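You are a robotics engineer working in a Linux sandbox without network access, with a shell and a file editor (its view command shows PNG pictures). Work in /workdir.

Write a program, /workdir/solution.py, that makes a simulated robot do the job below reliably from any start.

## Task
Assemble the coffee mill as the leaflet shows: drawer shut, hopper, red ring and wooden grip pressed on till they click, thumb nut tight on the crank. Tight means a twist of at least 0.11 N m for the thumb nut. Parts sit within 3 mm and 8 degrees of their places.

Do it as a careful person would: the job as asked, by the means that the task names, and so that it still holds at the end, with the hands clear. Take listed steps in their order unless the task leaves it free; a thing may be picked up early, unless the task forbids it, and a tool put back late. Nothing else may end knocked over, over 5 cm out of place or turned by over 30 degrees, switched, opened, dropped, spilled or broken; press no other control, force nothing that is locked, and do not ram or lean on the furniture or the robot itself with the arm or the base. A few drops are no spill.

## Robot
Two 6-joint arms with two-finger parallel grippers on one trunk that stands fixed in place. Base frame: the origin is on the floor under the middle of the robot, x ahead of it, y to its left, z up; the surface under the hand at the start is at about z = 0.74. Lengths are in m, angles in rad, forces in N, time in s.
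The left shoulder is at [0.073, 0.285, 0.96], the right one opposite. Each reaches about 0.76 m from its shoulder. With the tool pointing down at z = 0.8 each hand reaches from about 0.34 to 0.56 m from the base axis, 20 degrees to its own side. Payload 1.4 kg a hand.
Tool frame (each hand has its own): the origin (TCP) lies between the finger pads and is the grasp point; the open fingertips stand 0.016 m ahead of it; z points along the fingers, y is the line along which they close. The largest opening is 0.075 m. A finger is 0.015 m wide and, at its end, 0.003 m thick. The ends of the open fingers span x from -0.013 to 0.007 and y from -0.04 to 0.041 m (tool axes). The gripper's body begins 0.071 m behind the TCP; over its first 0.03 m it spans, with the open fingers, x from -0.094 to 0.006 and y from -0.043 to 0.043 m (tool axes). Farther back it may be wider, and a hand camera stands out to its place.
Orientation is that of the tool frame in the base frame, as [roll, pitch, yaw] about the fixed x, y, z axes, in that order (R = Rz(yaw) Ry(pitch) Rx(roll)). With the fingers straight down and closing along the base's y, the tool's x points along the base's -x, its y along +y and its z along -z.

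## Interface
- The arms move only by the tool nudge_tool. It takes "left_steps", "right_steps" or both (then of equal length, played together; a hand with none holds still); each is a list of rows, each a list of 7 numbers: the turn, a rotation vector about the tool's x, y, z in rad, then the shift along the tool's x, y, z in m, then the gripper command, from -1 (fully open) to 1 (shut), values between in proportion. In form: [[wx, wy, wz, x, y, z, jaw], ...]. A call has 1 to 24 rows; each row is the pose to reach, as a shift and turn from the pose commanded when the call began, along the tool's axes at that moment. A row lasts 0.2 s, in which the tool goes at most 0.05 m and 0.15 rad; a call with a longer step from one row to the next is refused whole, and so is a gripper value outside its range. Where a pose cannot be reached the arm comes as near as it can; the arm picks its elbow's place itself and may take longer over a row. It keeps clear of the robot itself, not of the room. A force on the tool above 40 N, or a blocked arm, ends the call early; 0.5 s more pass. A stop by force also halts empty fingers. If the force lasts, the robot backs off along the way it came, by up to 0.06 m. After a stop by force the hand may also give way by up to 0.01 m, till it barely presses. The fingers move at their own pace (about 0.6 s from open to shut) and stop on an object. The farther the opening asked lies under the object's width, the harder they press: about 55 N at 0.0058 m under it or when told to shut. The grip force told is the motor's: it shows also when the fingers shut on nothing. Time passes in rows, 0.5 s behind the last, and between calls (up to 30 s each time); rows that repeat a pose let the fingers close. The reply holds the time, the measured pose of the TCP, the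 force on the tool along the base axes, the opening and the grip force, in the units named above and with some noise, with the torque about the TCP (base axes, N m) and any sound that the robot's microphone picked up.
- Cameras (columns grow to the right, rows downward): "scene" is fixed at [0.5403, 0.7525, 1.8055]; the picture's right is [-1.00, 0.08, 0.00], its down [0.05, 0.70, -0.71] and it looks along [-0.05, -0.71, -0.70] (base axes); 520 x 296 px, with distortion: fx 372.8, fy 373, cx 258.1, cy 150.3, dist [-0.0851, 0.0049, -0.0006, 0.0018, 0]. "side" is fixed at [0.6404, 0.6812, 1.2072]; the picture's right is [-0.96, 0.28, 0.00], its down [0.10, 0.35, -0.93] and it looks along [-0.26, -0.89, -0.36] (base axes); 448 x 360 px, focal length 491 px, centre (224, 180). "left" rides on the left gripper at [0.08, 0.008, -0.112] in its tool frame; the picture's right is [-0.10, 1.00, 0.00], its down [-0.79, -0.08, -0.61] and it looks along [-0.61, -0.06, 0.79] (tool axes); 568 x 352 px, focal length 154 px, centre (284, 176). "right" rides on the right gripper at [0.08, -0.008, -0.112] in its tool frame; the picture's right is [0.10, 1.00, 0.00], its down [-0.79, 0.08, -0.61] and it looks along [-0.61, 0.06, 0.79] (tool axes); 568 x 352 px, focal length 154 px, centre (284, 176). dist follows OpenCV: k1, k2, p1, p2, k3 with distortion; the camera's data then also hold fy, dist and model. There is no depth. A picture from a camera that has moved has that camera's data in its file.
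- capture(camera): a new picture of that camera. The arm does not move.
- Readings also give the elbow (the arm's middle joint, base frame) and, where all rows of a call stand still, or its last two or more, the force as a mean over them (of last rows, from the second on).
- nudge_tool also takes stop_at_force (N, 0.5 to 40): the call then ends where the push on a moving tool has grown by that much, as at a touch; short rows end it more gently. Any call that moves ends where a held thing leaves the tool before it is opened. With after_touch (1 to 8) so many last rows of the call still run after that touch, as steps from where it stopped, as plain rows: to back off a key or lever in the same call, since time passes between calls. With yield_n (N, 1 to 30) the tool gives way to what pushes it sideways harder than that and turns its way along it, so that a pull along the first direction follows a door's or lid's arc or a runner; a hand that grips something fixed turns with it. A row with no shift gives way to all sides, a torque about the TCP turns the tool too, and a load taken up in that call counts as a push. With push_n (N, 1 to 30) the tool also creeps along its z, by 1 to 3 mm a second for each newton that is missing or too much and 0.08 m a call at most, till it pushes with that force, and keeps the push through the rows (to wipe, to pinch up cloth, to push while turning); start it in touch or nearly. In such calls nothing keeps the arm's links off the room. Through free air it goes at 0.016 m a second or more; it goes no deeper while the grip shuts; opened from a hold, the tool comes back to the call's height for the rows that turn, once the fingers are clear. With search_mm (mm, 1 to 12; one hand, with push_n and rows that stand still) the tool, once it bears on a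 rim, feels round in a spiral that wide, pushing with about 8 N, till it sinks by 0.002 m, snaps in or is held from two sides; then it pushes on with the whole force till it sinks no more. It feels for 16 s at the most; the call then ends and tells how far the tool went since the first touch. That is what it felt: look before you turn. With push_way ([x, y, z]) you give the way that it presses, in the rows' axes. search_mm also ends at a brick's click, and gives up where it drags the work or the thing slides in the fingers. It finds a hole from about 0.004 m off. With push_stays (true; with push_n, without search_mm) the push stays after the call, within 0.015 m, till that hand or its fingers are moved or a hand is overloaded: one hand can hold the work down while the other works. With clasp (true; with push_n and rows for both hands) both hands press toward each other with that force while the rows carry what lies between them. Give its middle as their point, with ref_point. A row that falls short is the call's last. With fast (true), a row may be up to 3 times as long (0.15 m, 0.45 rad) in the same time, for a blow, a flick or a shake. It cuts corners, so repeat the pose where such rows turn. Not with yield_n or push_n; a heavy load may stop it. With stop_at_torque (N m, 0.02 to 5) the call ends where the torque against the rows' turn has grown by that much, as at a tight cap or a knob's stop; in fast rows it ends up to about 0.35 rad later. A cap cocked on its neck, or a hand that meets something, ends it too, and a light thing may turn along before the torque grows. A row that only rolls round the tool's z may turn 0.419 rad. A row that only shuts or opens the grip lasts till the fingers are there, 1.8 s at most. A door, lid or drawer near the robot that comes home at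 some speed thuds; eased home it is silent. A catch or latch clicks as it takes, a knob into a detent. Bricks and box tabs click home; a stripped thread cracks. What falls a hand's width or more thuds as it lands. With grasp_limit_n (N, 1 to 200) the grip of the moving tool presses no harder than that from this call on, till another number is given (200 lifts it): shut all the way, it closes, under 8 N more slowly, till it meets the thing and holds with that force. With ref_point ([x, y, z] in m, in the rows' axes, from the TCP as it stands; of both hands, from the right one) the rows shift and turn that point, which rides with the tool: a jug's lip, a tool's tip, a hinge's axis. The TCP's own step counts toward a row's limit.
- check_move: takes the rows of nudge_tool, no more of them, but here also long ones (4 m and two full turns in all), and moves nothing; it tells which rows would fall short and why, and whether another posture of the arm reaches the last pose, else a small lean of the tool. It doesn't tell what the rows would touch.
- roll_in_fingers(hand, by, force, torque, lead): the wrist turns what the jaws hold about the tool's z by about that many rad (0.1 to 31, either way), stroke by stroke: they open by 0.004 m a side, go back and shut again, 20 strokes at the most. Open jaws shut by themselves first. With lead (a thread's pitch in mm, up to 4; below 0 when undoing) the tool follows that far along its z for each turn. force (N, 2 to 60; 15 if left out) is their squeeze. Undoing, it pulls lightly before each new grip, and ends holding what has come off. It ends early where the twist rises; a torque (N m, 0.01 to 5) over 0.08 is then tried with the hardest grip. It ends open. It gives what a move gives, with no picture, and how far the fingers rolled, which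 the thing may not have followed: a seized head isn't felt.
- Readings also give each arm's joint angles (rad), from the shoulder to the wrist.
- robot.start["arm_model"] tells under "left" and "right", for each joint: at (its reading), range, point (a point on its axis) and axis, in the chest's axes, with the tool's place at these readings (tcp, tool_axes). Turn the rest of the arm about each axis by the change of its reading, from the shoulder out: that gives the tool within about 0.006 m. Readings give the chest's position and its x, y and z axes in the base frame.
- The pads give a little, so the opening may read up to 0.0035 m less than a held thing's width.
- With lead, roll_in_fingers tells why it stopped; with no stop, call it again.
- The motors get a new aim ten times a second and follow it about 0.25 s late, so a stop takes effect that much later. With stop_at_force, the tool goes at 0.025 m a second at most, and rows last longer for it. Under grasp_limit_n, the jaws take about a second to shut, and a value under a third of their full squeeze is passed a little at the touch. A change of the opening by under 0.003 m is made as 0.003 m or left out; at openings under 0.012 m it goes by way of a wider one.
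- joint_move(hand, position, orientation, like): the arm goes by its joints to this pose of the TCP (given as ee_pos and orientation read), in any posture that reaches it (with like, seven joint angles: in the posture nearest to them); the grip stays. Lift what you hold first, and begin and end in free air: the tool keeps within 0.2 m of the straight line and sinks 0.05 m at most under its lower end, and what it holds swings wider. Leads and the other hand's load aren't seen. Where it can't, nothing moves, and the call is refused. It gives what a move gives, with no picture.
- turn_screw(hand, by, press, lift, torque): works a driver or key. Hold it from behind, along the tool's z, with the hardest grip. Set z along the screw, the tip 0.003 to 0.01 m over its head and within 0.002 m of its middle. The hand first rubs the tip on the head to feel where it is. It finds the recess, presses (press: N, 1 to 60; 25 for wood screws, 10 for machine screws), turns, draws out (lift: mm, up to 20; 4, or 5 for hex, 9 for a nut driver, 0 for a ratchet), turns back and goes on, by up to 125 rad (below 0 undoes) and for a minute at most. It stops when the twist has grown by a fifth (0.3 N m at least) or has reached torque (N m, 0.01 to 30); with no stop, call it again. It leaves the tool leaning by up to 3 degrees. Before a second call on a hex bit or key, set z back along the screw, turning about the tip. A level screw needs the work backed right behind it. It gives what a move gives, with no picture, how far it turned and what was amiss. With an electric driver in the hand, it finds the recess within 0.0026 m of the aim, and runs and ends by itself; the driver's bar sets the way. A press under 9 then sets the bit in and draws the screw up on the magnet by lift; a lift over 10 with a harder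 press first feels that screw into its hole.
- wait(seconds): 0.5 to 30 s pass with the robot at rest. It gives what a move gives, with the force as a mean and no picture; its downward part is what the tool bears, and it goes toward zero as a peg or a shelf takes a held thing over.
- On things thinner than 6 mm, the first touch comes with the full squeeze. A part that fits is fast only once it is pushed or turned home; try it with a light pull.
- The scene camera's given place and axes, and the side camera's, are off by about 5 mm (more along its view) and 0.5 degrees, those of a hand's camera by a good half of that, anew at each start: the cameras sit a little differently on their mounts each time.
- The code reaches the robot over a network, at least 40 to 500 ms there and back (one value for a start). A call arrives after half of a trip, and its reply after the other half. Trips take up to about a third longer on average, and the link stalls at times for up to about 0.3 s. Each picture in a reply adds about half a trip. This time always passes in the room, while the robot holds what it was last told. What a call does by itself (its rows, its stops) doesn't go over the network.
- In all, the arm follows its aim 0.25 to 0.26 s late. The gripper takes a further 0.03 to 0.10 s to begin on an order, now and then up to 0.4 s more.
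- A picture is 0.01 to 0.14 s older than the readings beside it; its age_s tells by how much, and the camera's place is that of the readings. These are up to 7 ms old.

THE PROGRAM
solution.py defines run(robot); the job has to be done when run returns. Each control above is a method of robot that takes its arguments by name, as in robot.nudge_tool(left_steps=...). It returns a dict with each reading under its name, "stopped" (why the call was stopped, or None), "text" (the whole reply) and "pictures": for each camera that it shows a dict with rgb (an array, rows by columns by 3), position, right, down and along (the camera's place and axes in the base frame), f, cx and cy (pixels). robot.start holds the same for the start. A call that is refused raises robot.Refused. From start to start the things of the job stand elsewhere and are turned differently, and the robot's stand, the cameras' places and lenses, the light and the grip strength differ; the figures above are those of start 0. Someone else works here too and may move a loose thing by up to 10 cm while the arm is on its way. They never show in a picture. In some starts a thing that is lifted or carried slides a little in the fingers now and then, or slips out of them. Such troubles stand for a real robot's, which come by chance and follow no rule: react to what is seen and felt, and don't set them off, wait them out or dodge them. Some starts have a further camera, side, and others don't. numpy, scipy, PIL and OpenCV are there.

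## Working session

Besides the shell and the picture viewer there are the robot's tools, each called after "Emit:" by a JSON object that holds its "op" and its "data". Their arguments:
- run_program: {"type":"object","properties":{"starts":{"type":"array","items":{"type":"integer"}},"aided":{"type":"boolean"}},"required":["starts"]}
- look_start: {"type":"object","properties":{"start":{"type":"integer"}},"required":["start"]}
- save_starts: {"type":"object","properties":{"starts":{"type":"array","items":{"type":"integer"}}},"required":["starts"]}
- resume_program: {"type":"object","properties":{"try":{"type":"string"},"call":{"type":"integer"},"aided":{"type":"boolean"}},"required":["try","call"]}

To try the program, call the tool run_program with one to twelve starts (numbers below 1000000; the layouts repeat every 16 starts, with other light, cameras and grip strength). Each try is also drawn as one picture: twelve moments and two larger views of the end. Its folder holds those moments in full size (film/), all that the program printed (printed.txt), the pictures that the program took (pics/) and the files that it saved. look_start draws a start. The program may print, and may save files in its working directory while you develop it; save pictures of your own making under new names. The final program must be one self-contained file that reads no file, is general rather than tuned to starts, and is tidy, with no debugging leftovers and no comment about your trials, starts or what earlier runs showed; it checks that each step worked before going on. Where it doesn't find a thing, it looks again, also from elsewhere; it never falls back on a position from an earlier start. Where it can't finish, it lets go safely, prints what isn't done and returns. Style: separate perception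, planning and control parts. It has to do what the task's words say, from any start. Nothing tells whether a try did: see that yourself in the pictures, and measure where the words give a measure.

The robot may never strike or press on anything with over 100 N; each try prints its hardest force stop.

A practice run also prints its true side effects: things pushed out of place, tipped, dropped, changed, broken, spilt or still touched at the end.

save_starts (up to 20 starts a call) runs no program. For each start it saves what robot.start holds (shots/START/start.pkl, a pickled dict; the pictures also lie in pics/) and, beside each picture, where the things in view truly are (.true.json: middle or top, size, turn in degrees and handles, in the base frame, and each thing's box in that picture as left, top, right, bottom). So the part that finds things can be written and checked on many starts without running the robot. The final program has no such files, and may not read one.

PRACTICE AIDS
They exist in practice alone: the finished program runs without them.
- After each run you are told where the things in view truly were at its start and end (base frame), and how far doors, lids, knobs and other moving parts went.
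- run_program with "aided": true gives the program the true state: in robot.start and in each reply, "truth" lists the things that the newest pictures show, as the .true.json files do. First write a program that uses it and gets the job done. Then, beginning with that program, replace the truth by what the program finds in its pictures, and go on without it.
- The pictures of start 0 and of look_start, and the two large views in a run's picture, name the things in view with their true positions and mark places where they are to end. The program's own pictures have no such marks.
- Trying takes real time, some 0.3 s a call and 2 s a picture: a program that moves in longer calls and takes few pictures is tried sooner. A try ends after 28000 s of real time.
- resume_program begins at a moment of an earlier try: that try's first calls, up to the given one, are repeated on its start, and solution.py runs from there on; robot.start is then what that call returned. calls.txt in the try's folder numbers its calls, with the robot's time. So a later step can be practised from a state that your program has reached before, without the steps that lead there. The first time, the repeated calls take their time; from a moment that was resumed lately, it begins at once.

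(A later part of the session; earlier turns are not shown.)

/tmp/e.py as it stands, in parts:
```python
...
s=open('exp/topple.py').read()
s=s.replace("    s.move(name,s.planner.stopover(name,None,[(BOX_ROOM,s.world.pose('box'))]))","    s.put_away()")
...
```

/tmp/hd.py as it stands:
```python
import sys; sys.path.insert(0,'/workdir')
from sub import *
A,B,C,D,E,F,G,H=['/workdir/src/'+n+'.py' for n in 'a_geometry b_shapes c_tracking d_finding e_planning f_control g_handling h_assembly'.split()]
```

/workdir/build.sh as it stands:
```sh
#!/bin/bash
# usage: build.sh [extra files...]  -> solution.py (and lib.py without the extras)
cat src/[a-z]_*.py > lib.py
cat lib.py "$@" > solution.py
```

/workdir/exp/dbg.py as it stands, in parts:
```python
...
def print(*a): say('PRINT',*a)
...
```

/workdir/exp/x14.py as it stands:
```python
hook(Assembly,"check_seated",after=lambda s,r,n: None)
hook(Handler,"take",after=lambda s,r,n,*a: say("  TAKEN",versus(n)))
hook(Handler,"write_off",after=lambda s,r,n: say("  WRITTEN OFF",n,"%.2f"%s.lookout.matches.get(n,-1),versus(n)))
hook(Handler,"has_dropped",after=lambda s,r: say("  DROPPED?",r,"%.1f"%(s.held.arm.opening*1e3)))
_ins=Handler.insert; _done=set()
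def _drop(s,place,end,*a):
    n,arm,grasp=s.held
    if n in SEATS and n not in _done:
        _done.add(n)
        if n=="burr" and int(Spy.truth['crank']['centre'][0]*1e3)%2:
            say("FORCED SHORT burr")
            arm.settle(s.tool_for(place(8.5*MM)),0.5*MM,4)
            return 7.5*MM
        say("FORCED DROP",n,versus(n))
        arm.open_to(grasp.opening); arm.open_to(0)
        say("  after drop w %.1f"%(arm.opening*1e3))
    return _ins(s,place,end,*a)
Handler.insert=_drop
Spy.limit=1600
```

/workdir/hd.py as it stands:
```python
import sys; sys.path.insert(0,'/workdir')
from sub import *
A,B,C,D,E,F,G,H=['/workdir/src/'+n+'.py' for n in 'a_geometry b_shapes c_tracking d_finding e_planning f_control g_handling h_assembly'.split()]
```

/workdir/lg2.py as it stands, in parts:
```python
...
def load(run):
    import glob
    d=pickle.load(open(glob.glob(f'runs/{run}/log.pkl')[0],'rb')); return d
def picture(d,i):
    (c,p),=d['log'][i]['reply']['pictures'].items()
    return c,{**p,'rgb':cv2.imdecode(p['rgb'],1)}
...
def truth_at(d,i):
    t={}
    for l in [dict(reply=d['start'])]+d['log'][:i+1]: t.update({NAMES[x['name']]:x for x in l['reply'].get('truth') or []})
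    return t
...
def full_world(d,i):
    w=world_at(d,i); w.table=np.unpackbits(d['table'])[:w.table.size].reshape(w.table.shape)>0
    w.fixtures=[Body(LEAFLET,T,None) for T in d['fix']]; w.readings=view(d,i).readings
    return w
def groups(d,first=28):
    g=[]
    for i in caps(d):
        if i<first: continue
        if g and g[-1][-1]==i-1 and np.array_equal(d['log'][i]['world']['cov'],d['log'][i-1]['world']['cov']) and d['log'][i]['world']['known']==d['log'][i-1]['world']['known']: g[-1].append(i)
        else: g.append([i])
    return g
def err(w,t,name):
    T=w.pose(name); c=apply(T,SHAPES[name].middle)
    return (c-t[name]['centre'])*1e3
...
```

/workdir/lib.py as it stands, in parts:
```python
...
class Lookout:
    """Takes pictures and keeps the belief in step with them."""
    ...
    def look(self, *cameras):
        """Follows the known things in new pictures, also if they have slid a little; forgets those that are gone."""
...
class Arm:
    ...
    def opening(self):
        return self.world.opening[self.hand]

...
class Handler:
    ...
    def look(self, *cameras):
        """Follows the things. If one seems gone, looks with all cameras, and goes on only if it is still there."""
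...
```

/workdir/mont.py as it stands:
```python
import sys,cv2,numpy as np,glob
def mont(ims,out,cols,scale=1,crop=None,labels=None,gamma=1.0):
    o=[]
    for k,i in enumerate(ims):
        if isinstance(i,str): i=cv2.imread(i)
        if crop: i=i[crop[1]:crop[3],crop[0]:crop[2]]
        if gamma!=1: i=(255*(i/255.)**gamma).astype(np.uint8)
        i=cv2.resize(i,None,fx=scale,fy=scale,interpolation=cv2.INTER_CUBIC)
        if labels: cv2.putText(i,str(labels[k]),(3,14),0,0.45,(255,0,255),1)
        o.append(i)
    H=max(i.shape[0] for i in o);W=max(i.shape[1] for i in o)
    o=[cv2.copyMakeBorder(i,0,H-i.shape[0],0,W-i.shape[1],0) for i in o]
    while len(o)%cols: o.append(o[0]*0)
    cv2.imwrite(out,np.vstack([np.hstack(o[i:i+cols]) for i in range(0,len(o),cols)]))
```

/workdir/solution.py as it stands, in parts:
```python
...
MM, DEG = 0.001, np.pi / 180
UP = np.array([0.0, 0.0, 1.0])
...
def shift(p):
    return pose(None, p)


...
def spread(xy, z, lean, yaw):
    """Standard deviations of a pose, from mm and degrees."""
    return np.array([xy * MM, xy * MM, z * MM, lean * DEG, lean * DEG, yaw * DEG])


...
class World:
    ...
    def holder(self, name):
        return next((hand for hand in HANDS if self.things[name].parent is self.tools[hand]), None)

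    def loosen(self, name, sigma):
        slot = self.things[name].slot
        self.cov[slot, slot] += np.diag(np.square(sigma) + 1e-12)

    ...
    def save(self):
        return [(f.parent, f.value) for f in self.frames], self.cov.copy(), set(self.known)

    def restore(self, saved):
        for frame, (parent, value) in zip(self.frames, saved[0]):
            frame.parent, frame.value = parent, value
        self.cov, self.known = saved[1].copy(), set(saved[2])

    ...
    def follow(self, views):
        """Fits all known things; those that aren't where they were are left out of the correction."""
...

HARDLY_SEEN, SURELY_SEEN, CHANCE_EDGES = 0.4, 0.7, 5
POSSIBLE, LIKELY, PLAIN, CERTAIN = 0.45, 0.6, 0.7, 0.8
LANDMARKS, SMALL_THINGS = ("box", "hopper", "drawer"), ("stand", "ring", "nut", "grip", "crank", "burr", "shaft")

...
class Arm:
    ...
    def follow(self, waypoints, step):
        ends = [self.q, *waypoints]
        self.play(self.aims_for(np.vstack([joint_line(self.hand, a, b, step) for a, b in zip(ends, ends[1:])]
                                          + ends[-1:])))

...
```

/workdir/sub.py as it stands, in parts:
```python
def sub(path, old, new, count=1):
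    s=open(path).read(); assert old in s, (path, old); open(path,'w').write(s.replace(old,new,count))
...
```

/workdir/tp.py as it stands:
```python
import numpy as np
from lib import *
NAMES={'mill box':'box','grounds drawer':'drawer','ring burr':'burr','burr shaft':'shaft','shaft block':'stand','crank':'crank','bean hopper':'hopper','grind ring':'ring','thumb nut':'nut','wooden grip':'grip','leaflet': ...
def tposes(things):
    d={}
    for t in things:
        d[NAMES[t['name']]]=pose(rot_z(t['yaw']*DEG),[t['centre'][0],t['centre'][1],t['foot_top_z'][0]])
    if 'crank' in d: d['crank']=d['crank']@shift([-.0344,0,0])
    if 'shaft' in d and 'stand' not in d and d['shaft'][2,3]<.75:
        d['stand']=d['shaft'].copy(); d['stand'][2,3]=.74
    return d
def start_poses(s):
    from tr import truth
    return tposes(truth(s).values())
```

```bash
cd /workdir && sed -n '/^class Lookout/,$p' src/d_finding.py
```

```text
class Lookout:
    """Takes pictures and keeps the belief in step with them."""

    def __init__(self, robot, world):
        self.robot, self.world, self.finder = robot, world, Finder(world)
        self.fixed_cameras = [name for name in world.cameras if name not in HANDS]
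        self.matches = {}

    def shoot(self, *cameras):
        return [View(name, self.robot.capture(camera=name)["pictures"][name], self.world.readings) for name in cameras]

    def look(self, *cameras):
        """Follows the known things in new pictures, also if they have slid a little; forgets those that are gone."""
        world, views = self.world, self.shoot(*cameras)
        before = world.save()
        self.matches = world.follow(views)
        for name in SHAPES:
            if self.matches.get(name, 1) < SURELY_SEEN and (world.holder(name) or name in world.loose()):
                unmoved = world.save()
                world.restore(before)
                world.loosen(name, spread(3, 4, 5, 5) if world.holder(name) else spread(6, 0, 0, 6))
                loosened, matches = world.save(), world.follow(views)
                if matches.get(name, 0) > max(self.matches[name] + 0.12, 0.6):
                    before, self.matches = loosened, matches
                else:
                    world.restore(unmoved)
        for name in world.loose():
            if self.matches.get(name, 1) < HARDLY_SEEN and self.is_gone(name, views):
                world.forget(name)
        return views

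    def match(self, name, unseen=1.0):
        """How well the last look showed the outline of a thing, or of what rides on it."""
        return max((self.matches[part] for part in self.world.group(name) if part in self.matches), default=unseen)

    def near_views(self, name, views):
        """The views that show the thing's place large and free, the largest first."""
        world, shape = self.world, SHAPES[name]
        centre, others = apply(world.pose(name), shape.middle[None]), world.thing_bodies(world.group(name))
        marks = apply(world.pose(name), shape.feelers)
        sizes = {view: view.focal[0] * shape.radius / norm(view.pose[:3, 3] - centre[0]) for view in views
                 if view.covers(view.project(centre), 20)[0] and view.shows(marks, others).mean() > 0.5}
        return dict(sorted(sizes.items(), key=lambda item: -item[1]))

    def is_gone(self, name, views):
        if max(self.near_views(name, views).values(), default=0) < 11:
            return False
        place = self.world.pose(name)
        find = self.finder.weigh(name, views, place[None])
        return self.matches[name] < 0.2 or find.score < 0.25 or norm(find.pose[:3, 3] - place[:3, 3]) > 6 * MM

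    def mend_spin(self, name, views, margin=0.0):
        """Only lugs, bridge or pin tell which way a part points: tries the other ways. True if one is better."""
        frame = self.world.things[name]
        if name == "crank":
            change = pose(rot_z(np.pi), [CRANK_LENGTH * MM, 0, 0])
            as_it_is, end_for_end = self.finder.outline_scores(name, views, [frame.pose, frame.pose @ change])
            turned = end_for_end > as_it_is + CHANCE_EDGES
        elif name in TWO_ENDED:
            best = self.finder.best_turn(name, views, np.arange(0, 180, 6) * DEG, margin)
            change = pose(rot_z(wrap(yaw_of(inv(frame.pose) @ best), np.pi)))
            turned = abs(yaw_of(change)) > 9 * DEG
        else:
            return False
        if turned:
            frame.value = frame.value @ change
            self.world.loosen(name, np.r_[0, 0, 0, 5 * DEG * np.abs(frame.value[:3, 2])])
            self.review(views)
        return turned

    def review(self, views):
        """Fits the belief to earlier pictures; tells how well each thing matched in most of them."""
        now, matches = self.world.readings, {}
        for view in views:
            self.world.take_readings(view.readings)
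            for name, match in self.world.follow([view]).items():
                matches.setdefault(name, []).append(match)
        self.world.take_readings(now)
        return {name: np.median(values) for name, values in matches.items()}

    def take_stock(self, views):
        """First bearings. The big things are found in single pictures, and line the cameras up for the rest."""
        world, finder = self.world, self.finder
        world.put("shaft", SHAFT_IN_STAND, spread(0.5, 0.3, 0.7, 3), world.things["stand"])
        world.forget("stand")
        self.review(views)
        finder.map_table(views)
        for name in LANDMARKS:
            best, source = Find(POSSIBLE, None), None
            for view in views:
                for find in finder.search(name, [view], RESTS[name][0])[:1] if best.score < CERTAIN else []:
                    best, source = (find, view) if find.score > best.score else (best, source)
            if source:
                world.put(name, best.pose, spread(8, 0.1, 0.02, 8))
                if self.review([source] + views).get(name, 0) < WELL_SEEN:
                    world.forget(name)
        finder.find_leaflet(views)
        finder.map_table(views)
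        if "box" in world.known:
            self.face_box(views)
        self.locate(views, LIKELY, upright=True)
        finder.trim_table(views)

    def face_box(self, views):
        """Takes the likeliest side for the box's front; tells whether the opening was seen there."""
        darkness = self.finder.darkness(views)
        self.world.things["box"].value = self.world.pose("box") @ QUARTER_TURNS[darkness.argmax()]
        return darkness.max() > 0

    def locate(self, views, least, upright=False):
        """Looks for the missing things in these pictures."""
        world = self.world
        for name in LANDMARKS + SMALL_THINGS:
            if name in world.missing():
                finds = (self.finder.search(name, views, RESTS[name][0]) if upright
                         else self.finder.search_all(name, views))
                unfound = world.save()
                best, belief = least, unfound
                for find in sorted(finds, key=lambda find: -find.score)[:5]:
                    if (find.score + 1) / 2 > best:
                        score = self.try_find(name, views, find)
                        best, belief = (score, world.save()) if score > best else (best, belief)
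                        world.restore(unfound)
                world.restore(belief)

    def try_find(self, name, views, find):
        """Believes the thing to be where its colours are; tells how well colours and outline agree with that."""
        world, place, lean = self.world, find.pose, np.sin(lean_of(find.pose))
        if name in ("box", "stand"):
            turn = yaw_of(world.pose(name)) - yaw_of(place)
            place = place @ pose(rot_z(turn - wrap(turn, np.pi / 2)))
        world.put(name, place, spread(5, 0.1 + 0.8 * lean, 0.02 + 6 * lean, 8))
        near = list(self.near_views(name, views))[:5]
        self.review(near[::-1])
        self.mend_spin(name, near[:2])
        match = self.review(near[:3]).get(name, find.score)
        return (find.score + match) / 2 - 0.05 * (lean_of(place) > 0.1) if match > HARDLY_SEEN else 0

    def reconsider(self, name, views):
        """Tries the ways in which a part may lie, also end for end, and keeps that whose outline is best seen."""
        world, finder = self.world, self.finder
        self.review(views)
        places = [world.pose(name)]
        world.forget(name)
        unfound = world.save()
        beliefs = {CHANCE_EDGES: unfound}
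        places += [find.pose for find in finder.search_all(name, views, 1) if find.score > 0.2]
        for place in places:
            pivot = shift(apply(place, SHAPES[name].middle))
            for turn in (0, np.pi) if name == "crank" or np.sin(lean_of(place)) > 0.1 else (0,):
                world.restore(unfound)
                self.try_find(name, views, Find(0, pivot @ pose(rot_z(turn)) @ inv(pivot) @ place))
                beliefs[finder.outline_scores(name, views, [world.pose(name)])[0]] = world.save()
        world.restore(beliefs[max(beliefs)])
```

```bash
cd /workdir; cat t45.py | head -50; ls -t t*.py | head -5; cat lg.py | head -60; sed -n '/^class World/,$p' src/c_tracking.py
```

```text
from lib import *
for name in GRIPS:
    g=grasps_of(name)
    for rest in RESTS[name]:
        out={}
        for spin in rest.spins:
            P=resting(name,rest.lean,spin); T=P@g.approach
            ok=(T[:,2,2]<-np.cos(70*DEG))
            v=np.min([gaps(hand_shapes(raised(T,h),g.opening),[(SHAPES[name],P)],3*MM) for h in np.arange(4,41,4)*MM],0)
            b=np.min([gaps(hand_shapes(T@shift([0,0,-h]),g.opening),[(SHAPES[name],P)],3*MM) for h in np.arange(4,41,4)*MM],0)
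            for w,c,vv,bb in zip(g.width[ok],g.cost[ok].round(0),v[ok],b[ok]):
                o=out.setdefault(round(w*1e3,1),[0,0,0,0]); o[0]+=1; o[1]+=vv<0; o[2]+=vv<1.2*MM; o[3]+=bb<1.2*MM
        print(name,round(rest.lean/DEG),{float(k):list(map(int,v)) for k,v in out.items()})
t45.py
t44.py
t43.py
t42.py
t41.py
import pickle,numpy as np
def load(run): return pickle.load(open(f'runs/{run}/log.pkl','rb'))
def caps(run,tag=None): return [l for l in load(run) if l['kind']=='cap' and (tag is None or l['tag']==tag)]
def ims(run,tag): return [l['r']['pictures'][l['hand']]['rgb'][::-1,::-1,::-1].copy() for l in caps(run,tag)]
class World:
    """What is believed about the arms and the things, and how surely."""

    def __init__(self, start):
        self.frames, self.cov = [], np.zeros((0, 0))
        self.links, self.tools, self.cameras, self.mounts, self.opening = {}, {}, {}, {}, {}
        for hand in HANDS:
            base = self.add(Frame("base", None, pose(rot_y(-0.015), ARM_BASE[hand])), spread(7, 5, 0.6, 0.2))
            self.links[hand] = self.add(Linkage(hand, base), [.015, .025, .025, .05, .04, .04, .01, .015, .06, .08])
            self.tools[hand] = self.add(Frame(hand, self.links[hand], np.eye(4)), PLAY)
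            self.mounts[hand] = inv(read_pose(start, hand)) @ stated_pose(start["pictures"][hand])
            self.cameras[hand] = self.add(Frame("camera", self.tools[hand], self.mounts[hand]), spread(3, 3, .3, .3))
        for name, picture in start["pictures"].items():
            if name not in HANDS:
                self.cameras[name] = self.add(Frame("camera", None, stated_pose(picture)), spread(7, 7, 0.5, 0.5))
        self.things = {name: self.add(Frame(name, None, np.eye(4)), np.ones(6)) for name in SHAPES}
        self.known, self.fixtures = set(), []
        self.table = np.ones(TABLE_GRID.shape[:2], bool)
        self.take_readings(start)

    def add(self, frame, sigma):
        frame.slot = slice(len(self.cov), len(self.cov) + frame.size)
        self.frames.append(frame)
        self.cov = np.pad(self.cov, (0, frame.size))
        self.cov[frame.slot, frame.slot] = np.diag(np.square(sigma))
        return frame

    def pose(self, name):
        return self.things[name].pose

    def tool(self, hand):
        return self.tools[hand].pose

    def put(self, name, T, sigma, parent=None):
        """Believe anew that a thing is at T, riding on `parent`; sigma is along the parent's axes."""
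        frame = self.things[name]
        frame.parent = parent
        frame.value = inv(frame.parent_pose()) @ T
        self.cov[frame.slot] = self.cov[:, frame.slot] = 0
        self.known.update(self.group(name))
        self.loosen(name, sigma)

    def forget(self, name):
        self.known.difference_update(self.group(name))

    def loose(self):
        """The things that are neither held nor ride on another."""
        return [name for name, frame in self.things.items() if frame.parent is None]

    def missing(self):
        return [name for name in self.loose() if name not in self.known]

    def holder(self, name):
        return next((hand for hand in HANDS if self.things[name].parent is self.tools[hand]), None)

    def loosen(self, name, sigma):
        slot = self.things[name].slot
        self.cov[slot, slot] += np.diag(np.square(sigma) + 1e-12)

    def take_readings(self, reply):
        self.readings = reply
        for hand in HANDS:
            self.move_joints(hand, inverse(hand, read_pose(reply, hand), 0))
            self.opening[hand] = reply[hand + "_grip_width"]

    def move_joints(self, hand, q):
        """The small error that the arm's model leaves over fades as the posture changes."""
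        link, play = self.links[hand], self.tools[hand]
        way = np.abs(q - link.q).max()
        kept = np.exp(-way / 0.4 - min(way / 0.06, 0.06))
        link.q = q
        play.value = twisted(np.eye(4), kept * difference(play.value, np.eye(4)))
        self.cov[play.slot] *= kept
        self.cov[:, play.slot] *= kept
        self.cov[play.slot, play.slot] += (1 - kept ** 2) * np.diag(PLAY ** 2)

    def joints_for(self, hand, T):
        """The joint readings at which the tool truly is at T (one pose or a stack)."""
        link = self.links[hand]
        q = inverse(hand, inv(link.mounting()) @ T @ inv(self.tools[hand].value))
        return q - link.misreading(q - link.misreading(q))

    def arm_shapes(self, hand, q, opening):
        """An arm's pieces from the fingers up, where they truly are for one or many joint readings."""
        link = self.links[hand]
        shoulder, elbow, wrist, tool = chain(hand, link.true_joints(q))
        pieces = hand_shapes(tool, opening) + [(WRIST_MOTORS, wrist), (LIMB, limb_pose(elbow, wrist[..., :3, 3])),
                                               (LIMB, limb_pose(shoulder, elbow))]
        return [(shape, link.mounting() @ T) for shape, T in pieces]

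    def arm_bodies(self, hand):
        pieces = hand_shapes(self.tool(hand), self.opening[hand])
        pieces += self.arm_shapes(hand, self.links[hand].q, 0)[len(pieces):]
        return [Body(shape, T, None) for shape, T in pieces]

    def robot_bodies(self, camera):
        """The robot as a camera sees it; only a hand's own fingers are followed."""
        bodies = [Body(TRUNK, np.eye(4), None)]
        for hand in HANDS:
            arm = self.arm_bodies(hand)
            bodies += [b._replace(frame=self.tools[hand]) for b in arm[:2]] + [arm[2]] if hand == camera else arm
        return bodies

    def on_table(self, points):
        """Which of the stacked point sets lie wholly over the table."""
        cells = np.clip((points - TABLE_GRID[0, 0])[..., :2] // CELL, 0, np.array(self.table.shape) - 1).astype(int)
        return self.table[cells[..., 0], cells[..., 1]].all(-1)

    def thing_bodies(self, without=()):
        return [Body(SHAPES[name], self.pose(name), self.things[name])
                for name in SHAPES if name in self.known and name not in without] + self.fixtures

    def group(self, name):
        """The thing and all that rides on it."""
        return [name] + [rider for other, frame in self.things.items() if frame.parent is self.things[name]
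                         for rider in self.group(other)]

    def motion(self, frame):
        """The twist of a frame for a step in each of the filter's unknowns."""
        S = np.zeros((6, len(self.cov)))
        while frame is not None:
            S[:, frame.slot] = frame.effect()
            frame = frame.parent
        return S

    def save(self):
        return [(f.parent, f.value) for f in self.frames], self.cov.copy(), set(self.known)

    def restore(self, saved):
        for frame, (parent, value) in zip(self.frames, saved[0]):
            frame.parent, frame.value = parent, value
        self.cov, self.known = saved[1].copy(), set(saved[2])

    def sightings(self, view, names, narrowing):
        """The edges that one picture shows near the outlines, for each followed frame."""
        view.pose = self.cameras[view.camera].pose
        bodies = self.thing_bodies() + self.robot_bodies(view.camera)
        line = outline(view, bodies, [k for k, b in enumerate(bodies) if b.frame and b.frame.name in names])
        unsure = (line.inside == ROBOT) | ((line.inside == LID) & (line.outside == CHERRY))
        line = Outline(*(a[~unsure] for a in line))
        slopes, camera = view.slopes(line), self.motion(self.cameras[view.camera])
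        groups, reach = [], np.full(len(slopes), 2.0)
        for frame in dict.fromkeys(bodies[k].frame for k in line.owners):
            own = np.isin(line.owners, [k for k, b in enumerate(bodies) if b.frame is frame])
            if own.sum() >= 5:
                S = self.motion(frame) - camera
                doubt = np.sqrt(((slopes[own] @ (S @ self.cov @ S.T)) * slopes[own]).sum(1))
                reach[own] = np.maximum(np.minimum(2.5 * doubt, 16) * narrowing, 2)
                groups.append((frame.name, own, S))
        if not groups:
            return []
        offset, clarity = find_edges(view, line, reach)
        return [Sighting(name, S, np.c_[slopes[own], line.normals[own], np.ones(own.sum())],
                         offset[own], clarity[own], reach[own], (line.inside[own] != STEEL) + 0.25)
                for name, own, S in groups]

    def fit(self, views, names):
        """Corrects the belief by the outlines of `names`; tells for each how much of it was seen in place."""
        prior, total = np.linalg.inv(self.cov), np.zeros(len(self.cov))
        for round_ in range(9):
            seen = [s for view in views for s in self.sightings(view, names, 0.65 ** round_)]
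            step = np.zeros(len(total))
            for strictness in (1, 2, 3, 3):
                H, b = prior.copy(), -prior @ total
                for sighting in seen:
                    own_H, own_b = sighting.equations(step, strictness)
                    H, b = H + own_H, b + own_b
                step = np.linalg.solve(H, b)
            for frame in self.frames:
                frame.correct(step[frame.slot])
            total += step
            if all(s.reach.max() <= 2 and np.abs(s.moved(step)).mean() < 0.25 for s in seen):
                break
        cov = np.linalg.inv(H)
        self.cov = (cov + cov.T) / 2
        counts = {}
        for sighting in seen:
            counts[sighting.name] = counts.get(sighting.name, 0) + sighting.count(step)
        return {name: hits / points for name, (hits, points) in counts.items() if points >= FEW_POINTS}

    def follow(self, views):
        """Fits all known things; those that aren't where they were are left out of the correction."""
        names, saved, matches = self.known | set(HANDS), self.save(), {}
        while True:
            matches.update(self.fit(views, names))
            missing = {name for name in names if matches.get(name, 1) < WELL_SEEN}
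            if not missing:
                break
            names -= missing
            self.restore(saved)
        for view in views:
            view.pose, view.robot = self.cameras[view.camera].pose, self.robot_bodies(view.camera)
        return matches


class Sighting(namedtuple("Sighting", "name motion slopes offset clarity reach weight")):
    """The edges found for one frame in one picture. They share a small unknown shift and swelling."""

    def moved(self, step):
        return self.slopes[:, :6] @ (self.motion @ step)

    def equations(self, step, strictness):
        miss = (self.offset - self.moved(step)) * strictness / (self.reach + 0.5)
        weighted = self.slopes.T * (self.clarity / (1 + miss ** 2) ** 2 / (EDGE_NOISE * self.reach / 2) ** 2)
        H, b = weighted @ self.slopes, weighted @ self.offset
        shared = H[:6, 6:] @ np.linalg.inv(H[6:, 6:] + np.diag(EDGE_BIAS ** -2))
        return self.motion.T @ (H[:6, :6] - shared @ H[6:, :6]) @ self.motion, self.motion.T @ (b[:6] - shared @ b[6:])

    def count(self, step):
        hit = (np.abs(self.offset - self.moved(step)) < 1) & (self.clarity > 0.15)
        return np.array([self.weight[hit].sum(), self.weight.sum()])
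```

```bash
cd /workdir && python - <<'EOF'
from hd import *
sub(D,'''                unmoved = world.save()
                world.restore(before)
                world.loosen(name, spread(3, 4, 5, 5) if world.holder(name) else spread(6, 0, 0, 6))
                loosened, matches = world.save(), world.follow(views)
                if matches.get(name, 0) > max(self.matches[name] + 0.12, 0.6):
                    before, self.matches = loosened, matches
                else:
                    world.restore(unmoved)
''','''                before = self.follow_slide(name, views, before)
''')
sub(D,'''    def match(self, name, unseen=1.0):''','''    def follow_slide(self, name, views, before):
        """Follows anew from the belief `before`, allowing that the thing has slid; tells the start that did best."""
        world, frame, held = self.world, self.world.things[name], self.world.holder(name)
        start, best, least = before, world.save(), max(self.matches[name] + 0.12, 0.6)
        for slide in SHAFT_SLIDES if name == "shaft" and held and self.matches[name] < HARDLY_SEEN else [0]:
            world.restore(before)
            frame.value = frame.value @ shift(-slide * UP)
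            world.loosen(name, spread(3, 4, 5, 5) if held else spread(6, 0, 0, 6))
            loosened, matches = world.save(), world.follow(views)
            if matches.get(name, 0) > least:
                start, best, least, self.matches = loosened, world.save(), matches[name], matches
        world.restore(best)
        return start

    def match(self, name, unseen=1.0):''')
sub(D,'''HARDLY_SEEN, SURELY_SEEN, CHANCE_EDGES = 0.4, 0.7, 5
''','''HARDLY_SEEN, SURELY_SEEN, CHANCE_EDGES = 0.4, 0.7, 5
SHAFT_SLIDES = np.arange(0, 37, 6) * MM
''')
EOF
./build.sh exp/dbg.py; cp v/final_051.py solution.py
grep -h "look.*shaft 0" runs/0[2-4]*/out.txt | awk '{for(i=1;i<=NF;i++) if($i=="shaft") printf "%.1f\n",$(i+1)}' | sort | uniq -c; grep -l "world=\|\['world'\]" t*.py | tail -3; cat t44.py | head -40
```

```text
      1 0.0
     10 0.1
     11 0.2
     16 0.3
     14 0.4
     16 0.5
      3 0.6
t25.py
t39.py
t41.py
import sys
from lg2 import *
np.set_printoptions(precision=1,suppress=True)
for run in ('026_start3','027_start35','036_start19','040_start51'):
    L=open(f'runs/{run}/out.txt').read().split('\n')
    a=[int(l.split()[0]) for l in L if 'PICK hopper right' in l and 'width 4 from [7' in l][0]
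    try: d=load(run)
    except Exception as e: print(run,'no log'); continue
    print(run); w=None
    for i in range(a,a+20):
        l=d['log'][i]; t=truth_at(d,i)['hopper']
        if l['call']=='capture':
            try: w=world_at(d,i)
            except Exception as e: print(e)
            continue
        if 'right_steps' not in l['args'] or w is None: continue
        w.take_readings(l['reply']); T=w.tool('right'); H=w.pose('hopper')
        tip=apply(inv(H)@T,[0,0,.016])*1e3
        print(i+1,len(l['args']['right_steps']),'tip r %.1f z %.1f az %.0f'%(norm(tip[:2]),tip[2],np.degrees(np.arctan2(tip[1],tip[0]))),'tilt %.0f'%np.degrees(np.arccos(-T[2,2])),'w %.1f'%(w.opening['right']*1e3),'room %.2f'%joint_room(w.links['right'].q),np.array(t['centre'])*1e3,t['yaw'],t['tilt'])
```

```bash
cd /workdir && cat lg2.py; grep -n "look.*shaft 0\.[0-3]" runs/0[2-4]*/out.txt | cut -c1-100 | head -40
```

```text
import pickle,cv2,numpy as np
from tp import *
from mont import mont
np.set_printoptions(precision=2,suppress=True,linewidth=200)
def load(run):
    import glob
    d=pickle.load(open(glob.glob(f'runs/{run}/log.pkl')[0],'rb')); return d
def picture(d,i):
    (c,p),=d['log'][i]['reply']['pictures'].items()
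    return c,{**p,'rgb':cv2.imdecode(p['rgb'],1)}
def view(d,i): return View(*picture(d,i),([d['start']]+[l['reply'] for l in d['log'][:i] if l['call']!='capture'])[-1])
def caps(d): return [i for i,l in enumerate(d['log']) if l['call']=='capture']
def world_at(d,i):
    w=World(d['start']); s=d['log'][i]['world']
    for f,(p,v) in zip(w.frames,s['frames']): f.parent=None if p is None else w.frames[p]; f.value=v
    n=len(s['cov']); w.cov[:n,:n]=s['cov']; w.known=set(s['known']); w.opening=dict(s['opening'])
    for h in HANDS: w.links[h].q=s['q'][h]
    return w
def crop(v,w,centre,half=45,scale=4,draw=False,gamma=.6):
    v.pose=w.cameras[v.camera].pose
    c=v.project(np.array([centre]))[0]
    up=v.project(np.array([centre])+[0,0,.01])[0]-c; a=np.degrees(np.arctan2(up[0],-up[1]))
    M=cv2.getRotationMatrix2D(tuple(map(float,c)),float(a),scale); M[:,2]+=half*scale-c
    im=cv2.warpAffine((255*np.clip(v.image[...,::-1]/255,0,1)**gamma).astype(np.uint8),M,(int(2*half*scale),)*2,flags=cv2.INTER_CUBIC)
    if draw:
        bodies=w.thing_bodies()+w.robot_bodies(v.camera)
        line=outline(v,bodies,[k for k,b in enumerate(bodies) if b.frame])
        if len(line.pixels):
          off,cl=find_edges(v,line,np.full(len(line.pixels),2.5)); f=lambda p:tuple((M[:,:2]@p+M[:,2]).round().astype(int))
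          for p,n,o,c in zip(line.pixels,line.normals,off,cl):
            if draw>1 and c>.15: cv2.line(im,f(p),f(p+n*o*3),(0,0,255))
            cv2.circle(im,f(p),1 if scale>3 else 0,(0,255,0) if c>.15 else (255,0,0),-1)
    return im
def truth_at(d,i):
    t={}
    for l in [dict(reply=d['start'])]+d['log'][:i+1]: t.update({NAMES[x['name']]:x for x in l['reply'].get('truth') or []})
    return t
def strip(run,calls,name,half=45,scale=3,draw=0,out='v/a.png',cols=4,point=None):
    d=load(run) if isinstance(run,str) else run; ims=[];lab=[]
    for i in calls:
        if d['log'][i]['call']!='capture': continue
        w=world_at(d,i); v=view(d,i); t=truth_at(d,i)
        c=point if point is not None else t[name]['centre'] if name in t else apply(w.pose(name),SHAPES[name].middle)
        ims.append(crop(v,w,np.array(c),half,scale,draw)); lab.append('%d %s'%(i+1,v.camera))
    mont(ims,out,cols,labels=lab)
def full_world(d,i):
    w=world_at(d,i); w.table=np.unpackbits(d['table'])[:w.table.size].reshape(w.table.shape)>0
    w.fixtures=[Body(LEAFLET,T,None) for T in d['fix']]; w.readings=view(d,i).readings
    return w
def groups(d,first=28):
    g=[]
    for i in caps(d):
        if i<first: continue
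        if g and g[-1][-1]==i-1 and np.array_equal(d['log'][i]['world']['cov'],d['log'][i-1]['world']['cov']) and d['log'][i]['world']['known']==d['log'][i-1]['world']['known']: g[-1].append(i)
        else: g.append([i])
    return g
def err(w,t,name):
    T=w.pose(name); c=apply(T,SHAPES[name].middle)
    return (c-t[name]['centre'])*1e3
def aims_at(d,upto):
    """commanded joints after call number upto"""
    m=max((m for m in d['marks'].values() if m['call']<=upto),key=lambda m:m['call'])
    T={h:forward(h,m['arms'][h][0]) for h in HANDS}; jaw={h:m['arms'][h][2] for h in HANDS}
    for l in d['log'][m['call']:upto]:
        for h in HANDS:
            if h+'_steps' in l['args']:
                r=l['args'][h+'_steps'][-1]; T[h]=T[h]@pose(rot_exp(r[:3]),r[3:6]); jaw[h]=r[6]
                if l['reply']['stopped']: T[h]=read_pose(l['reply'],h)
    return {h:inverse(h,T[h]) for h in HANDS},jaw,{h:m['arms'][h][1] for h in HANDS}
runs/021_start2/out.txt:27:205   look left shaft 0.16
runs/021_start2/out.txt:29:210   look left right shaft 0.15
runs/021_start2/out.txt:30:215   look left right shaft 0.21
runs/021_start2/out.txt:32:218   look left right shaft 0.28
runs/022_start13/out.txt:41:244   look left shaft 0.12
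runs/022_start13/out.txt:56:284   look left shaft 0.10
runs/022_start13/out.txt:71:324   look left shaft 0.07
runs/022_start13/out.txt:86:364   look left shaft 0.07
runs/022_start13/out.txt:101:404   look left shaft 0.12
runs/022_start13/out.txt:129:479   look left shaft 0.13
runs/022_start3/out.txt:3: 40   look left shaft 0.36
runs/022_start8/out.txt:5: 54   look left shaft 0.22
runs/022_start8/out.txt:81:371   look left box 0.13 burr 0.21 shaft 0.03
runs/022_start9/out.txt:8: 53   look left shaft 0.35
runs/025_start13/out.txt:51:202   look left shaft 0.33
runs/026_start14/out.txt:13:111   look left shaft 0.39
runs/036_start19/out.txt:3: 40   look left stand 0.50 shaft 0.32 hopper 0.33
runs/038_start23/out.txt:14: 79   look right stand 0.38 shaft 0.18
runs/038_start25/out.txt:6: 58   look left shaft 0.35
runs/039_start46/out.txt:13:112   look left shaft 0.36
runs/042_start55/out.txt:21:112   look right shaft 0.13
runs/042_start55/out.txt:22:115   look right shaft 0.22
runs/042_start55/out.txt:25:123   look right drawer 0.24 shaft 0.07
runs/042_start55/out.txt:39:159   look right shaft 0.33
runs/042_start55/out.txt:41:169   look right shaft 0.37
runs/042_start55/out.txt:45:184   look left shaft 0.34
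runs/042_start55/out.txt:46:187   look left shaft 0.38
runs/042_start55/out.txt:47:195   look left shaft 0.26
runs/042_start55/out.txt:52:229   look left right left 0.42 shaft 0.27
runs/043_start7/out.txt:5: 50   look right shaft 0.33 right 0.48
runs/043_start87/out.txt:17: 97   look right shaft 0.32
runs/047_start23/out.txt:5: 56   look right shaft 0.19 drawer 0.04 right 0.44
runs/047_start55/out.txt:8: 61   look right shaft 0.12 right 0.47
runs/048_start81/out.txt:31:201   look left shaft 0.35
runs/048_start81/out.txt:33:205   look left right stand 0.06 shaft 0.20
runs/048_start81/out.txt:38:215   look left right shaft 0.22
runs/048_start81/out.txt:39:218   look left right shaft 0.22
runs/048_start81/out.txt:41:221   look left right shaft 0.37
runs/048_start81/out.txt:49:251   look left right shaft 0.22
runs/048_start81/out.txt:50:255   look left right shaft 0.28
```

```bash
cd /workdir && sed -n 28,52p runs/048_start81/out.txt | cut -c1-150; cat > t46.py <<'EOF'
from lg2 import *
import time
np.set_printoptions(precision=1,suppress=True)
class R:
    def __init__(s,d,g): s.p=dict(picture(d,i) for i in g)
    def capture(s,camera): return {'pictures':s.p}
for run in ('053_start68','053_start78','053_start88','053_start57','048_start81'):
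    d=load(run); n=0
    for g in groups(d):
        w=full_world(d,g[0])
        if not w.holder('shaft'): continue
        t=truth_at(d,g[-1]); e0=err(w,t,'shaft')
        if t['shaft']['tilt']>10: break
        r=R(d,g); L=Lookout(r,w); t0=time.time(); L.look(*r.p)
        print(run,g[-1]+1,list(r.p),'w %.1f'%(w.opening[w.holder('shaft')]*1e3),'before',e0,'after',err(w,t,'shaft'),'match %.2f'%L.matches.get('shaft',-1),'%.1fs'%(time.time()-t0)); n+=1
        if n>10: break
EOF
python t46.py
```

```text
182 BESIDE burr False [ 0.6 -0.9 -1.2] False 1.00
187 SEATED burr e-t [0.6 0.8 0.6] yaw -0 tilt 1/0 foot 84 match 0.91 [-0.2 -0.5 84. ]
187 PICK shaft left cost 0.0 tilt 12 width 8 from [503.9 230.8] goal [304.2  -3.9 798.3] yaw -74
201   look left shaft 0.35
201   lifted w 6.9 shaft e-t [ 2.2  1.6 27.1] yaw -4 tilt 1/1 foot 14
205   look left right stand 0.06 shaft 0.20
207   find 0.94 col 0.88 4 stand e-t [1.1 1.4 1.2] yaw -0 tilt 0/0 foot 0
207 PRINT Setback in trying to fit the shaft: the stand isn't where it was
210 PICK shaft left cost 0.0 tilt 12 width 8 from [306.8  -2.6] goal [304.4  -4.1 798.4] yaw -74
211   lifted w 6.6 shaft e-t [ 0.8  2.6 27. ] yaw -9 tilt 1/0 foot 165
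215   look left right shaft 0.22
218   look left right shaft 0.22
218   aligned [ 0.1 -0.2  0.1] shaft e-t [ 0.6  0.8 27.2] yaw -13 tilt 0/1 foot 85 box e-t [-0.6  1.   0.6] y
221   look left right shaft 0.37
232   look left right shaft 0.42
236   look left right shaft 0.43
236   aligned [-0.6 -0.5 -0.1] shaft e-t [-1.1  0.6 23. ] yaw -11 tilt 0/2 foot 67 box e-t [-0.6  1.1  0.6] y
242   inserted left 22.8 shaft e-t [-1.   0.2 22.8] yaw -12 tilt 1/1 foot 58
243 PRINT Setback in trying to fit the shaft: the shaft doesn't go home
246 PICK shaft left cost 0.0 tilt 12 width 8 from [305.3  -3.9] goal [304.4  -4.  798.4] yaw -74
247   lifted w 6.6 shaft e-t [ 0.1  1.3 22.7] yaw -11 tilt 0/2 foot 159
251   look left right shaft 0.22
255   look left right shaft 0.28
255   aligned [ 0.5 -0.2  1.2] shaft e-t [-1.2  0.8 23.3] yaw -12 tilt 0/2 foot 90 box e-t [-0.6  1.   0.6] y
258   look left right shaft 0.28
053_start68 152 ['left'] w 6.7 before [ 0.5 -5.2 24.7] after [ 1.2 -4.9 24.4] match 0.17 2.2s
053_start68 156 ['left', 'right'] w 6.7 before [-2.7 -2.  24.5] after [-2.4 -1.6  0.6] match 0.85 6.4s
053_start68 159 ['left', 'right'] w 6.7 before [-1.7 -2.1 23.7] after [-2.7 -1.6 -0.2] match 0.82 3.5s
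053_start68 162 ['left', 'right'] w 6.7 before [-1.9 -2.2 23.4] after [-2.8 -1.3 -0.2] match 0.86 3.6s
053_start68 169 ['left', 'right'] w 6.7 before [-1.5 -2.1 24.1] after [-1.8 -2.3 24. ] match 0.46 1.0s
053_start68 173 ['left', 'right'] w 6.7 before [-1.8 -2.7 24.3] after [-2.  -3.  24.3] match 0.43 1.0s
053_start68 179 ['left', 'right'] w 6.7 before [-1.8 -2.3 24.3] after [-3.6 -1.7  0.6] match 0.81 3.5s
053_start68 200 ['left', 'right'] w 4.3 before [-1.2 -3.3 32. ] after [-2.9 -2.  -0.4] match 0.89 4.1s
053_start68 203 ['left', 'right'] w 4.3 before [-0.8 -2.9 32.5] after [-3.1 -1.6 -0.1] match 0.94 3.8s
053_start68 206 ['left', 'right'] w 4.3 before [-1.2 -3.  32.1] after [-3.1 -1.4 -0.2] match 0.81 3.6s
053_start68 213 ['left', 'right'] w 4.3 before [-1.4 -3.5 32.7] after [-3.7 -2.3 -0.6] match 0.86 3.5s
053_start78 193 ['left'] w 6.9 before [-1.5 -1.   0.3] after [-2.6 -1.5 -0.2] match 0.80 0.2s
053_start78 198 ['left', 'right'] w 6.9 before [-6.  -1.9  0.3] after [-5.2 -1.4  0.2] match 0.83 0.2s
053_start78 201 ['left', 'right'] w 6.9 before [-5.  -1.2  0.3] after [-5.  -1.1 -0.1] match 0.78 0.1s
053_start78 204 ['left', 'right'] w 6.9 before [-6.  -2.1 -0.2] after [-5.5 -1.6 -0. ] match 0.70 0.6s
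053_start78 211 ['left', 'right'] w 6.9 before [-5.2 -1.3  1.1] after [-5.8 -1.5  0.5] match 0.76 0.1s
053_start78 216 ['left', 'right'] w 6.9 before [-5.  -0.8 -0.4] after [-5.2 -0.9 -0.5] match 0.72 0.1s
053_start78 233 ['left', 'right'] w 4.3 before [-3.6 -3.  32.1] after [-4.4 -1.5  0.2] match 0.78 4.1s
053_start78 236 ['left', 'right'] w 4.3 before [-4.2 -2.7 32.4] after [-5.  -1.2  0.5] match 0.96 3.5s
053_start78 239 ['left', 'right'] w 4.3 before [-4.7 -4.  31.9] after [-5.1 -1.5 -2.4] match 0.79 3.4s
053_start78 254 ['left', 'right'] w 4.3 before [-4.8 -3.1 32.1] after [-5.4 -0.9  0.4] match 0.79 3.9s
053_start78 261 ['left', 'right'] w 4.3 before [-4.2 -2.6 31.5] after [-5.1 -1.4 -0. ] match 0.86 3.8s
053_start88 189 ['left'] w 6.9 before [ 1.3 -5.8  0.6] after [ 1.5 -5.6  1. ] match 0.95 0.1s
053_start88 194 ['left', 'right'] w 6.9 before [-1.1 -4.5  0.5] after [ 0.4 -5.2 -0.1] match 0.89 0.2s
053_start88 199 ['left', 'right'] w 6.9 before [ 0.2 -4.4 -0.2] after [-0.3 -5.2 -0.2] match 0.92 0.1s
053_start88 202 ['left', 'right'] w 6.9 before [ 0.6 -5.4 -0.5] after [ 0.6 -5.4 -0.1] match 0.84 0.1s
053_start88 206 ['left', 'right'] w 6.9 before [-0.4 -5.3 -0.2] after [ 0.1 -5.2 -0. ] match 0.80 0.1s
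053_start88 223 ['left', 'right'] w 4.3 before [ 0.4 -6.4 32. ] after [ 0.1 -5.5  0.8] match 0.85 3.9s
053_start88 226 ['left', 'right'] w 4.3 before [ 1.4 -7.1 32.3] after [ 0.3 -5.7  0.2] match 0.96 3.5s
053_start88 229 ['left', 'right'] w 4.3 before [ 1.3 -6.6 32.2] after [ 0.1 -5.3  0.5] match 0.86 3.4s
053_start88 232 ['left', 'right'] w 4.3 before [ 1.  -6.7 32.1] after [ 0.3 -5.2  0.3] match 0.82 3.2s
053_start88 247 ['left', 'right'] w 4.3 before [ 0.9 -7.6 32. ] after [ 0.5 -6.   1.1] match 0.89 4.2s
053_start88 254 ['left', 'right'] w 4.3 before [ 0.7 -6.3 31.3] after [ 0.1 -5.4 -0.1] match 0.85 3.8s
053_start57 225 ['left'] w 6.8 before [-1.7  4.   0.5] after [0.1 3.5 0.7] match 0.60 1.0s
053_start57 229 ['left', 'right'] w 6.8 before [-2.3  3.3  0.6] after [-1.9  3.1  0.2] match 0.81 0.3s
053_start57 232 ['left', 'right'] w 6.8 before [-1.   3.6 -0.1] after [-1.6  2.7 -0.3] match 0.82 0.1s
053_start57 235 ['left', 'right'] w 6.8 before [-1.   3.4 -0. ] after [-1.3  2.6  0.1] match 0.75 0.1s
053_start57 241 ['left', 'right'] w 6.8 before [-1.9  2.6  0.2] after [-1.5  3.  -0.2] match 0.65 0.5s
053_start57 244 ['left', 'right'] w 6.8 before [-1.5  2.9  0.3] after [-1.5  3.   0.2] match 0.67 0.9s
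053_start57 261 ['left', 'right'] w 6.8 before [-0.6  2.5 31.9] after [-1.2  2.6  0. ] match 0.74 4.1s
053_start57 268 ['left', 'right'] w 6.8 before [-1.   3.3 30.3] after [-1.  3. -1.] match 0.79 3.6s
053_start57 275 ['left', 'right'] w 6.8 before [-0.7  3.1 31.4] after [-1.   2.9 -0.2] match 0.80 3.3s
053_start57 282 ['left', 'right'] w 6.8 before [-1.1  4.1 31.3] after [-1.1  3.3 -0.3] match 0.77 3.5s
053_start57 290 ['left', 'right'] w 6.8 before [-2.   4.5 29.2] after [-1.6  3.2 -0.7] match 0.72 3.4s
048_start81 201 ['left'] w 6.9 before [ 2.7  1.8 28. ] after [ 6.9  0.8 -7.8] match 0.66 2.0s
048_start81 205 ['left', 'right'] w 6.6 before [-0.7  0.4 27.8] after [-0.4  0.6  1. ] match 0.90 7.7s
048_start81 207 ['scene', 'side'] w 6.6 before [ 1.   0.7 27.6] after [-0.1  1.7  0.1] match 0.92 2.9s
048_start81 215 ['left', 'right'] w 6.6 before [ 0.   0.5 27.4] after [0.1 0.9 0.9] match 0.92 3.8s
048_start81 218 ['left', 'right'] w 6.6 before [ 0.5  0.6 27.1] after [-0.2  0.7  0.5] match 0.96 3.8s
048_start81 221 ['left', 'right'] w 6.6 before [ 0.2  0.4 27. ] after [-0.7  0.2  1.2] match 0.92 3.8s
048_start81 225 ['left', 'right'] w 6.6 before [ 0.8  1.4 27.8] after [-0.6  1.4 23.5] match 0.56 0.9s
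048_start81 232 ['left', 'right'] w 6.6 before [-1.1  0.7 23. ] after [-1.3  0.7 23.1] match 0.42 0.9s
048_start81 236 ['left', 'right'] w 6.6 before [-0.4  1.2 23.1] after [-1.1  0.6 23. ] match 0.43 0.8s
048_start81 251 ['left', 'right'] w 6.6 before [-0.7  0.2 23.8] after [-0.4  0.8  0.6] match 0.85 4.0s
048_start81 255 ['left', 'right'] w 6.6 before [-0.9  1.1 23.1] after [-0.9  1.5  0.7] match 0.88 3.7s
```

```bash
cd /workdir && sed -i 's/SHAFT_SLIDES = np.arange(0, 37, 6) \* MM/SHAFT_SLIDES = np.arange(-12, 37, 6) * MM/' src/d_finding.py && sed -i 's/_done=set()/_done={"burr"}/' exp/x14.py && ./build.sh exp/dbg.py exp/x14.py && python -c "import solution"
```

```text
(no output)
```

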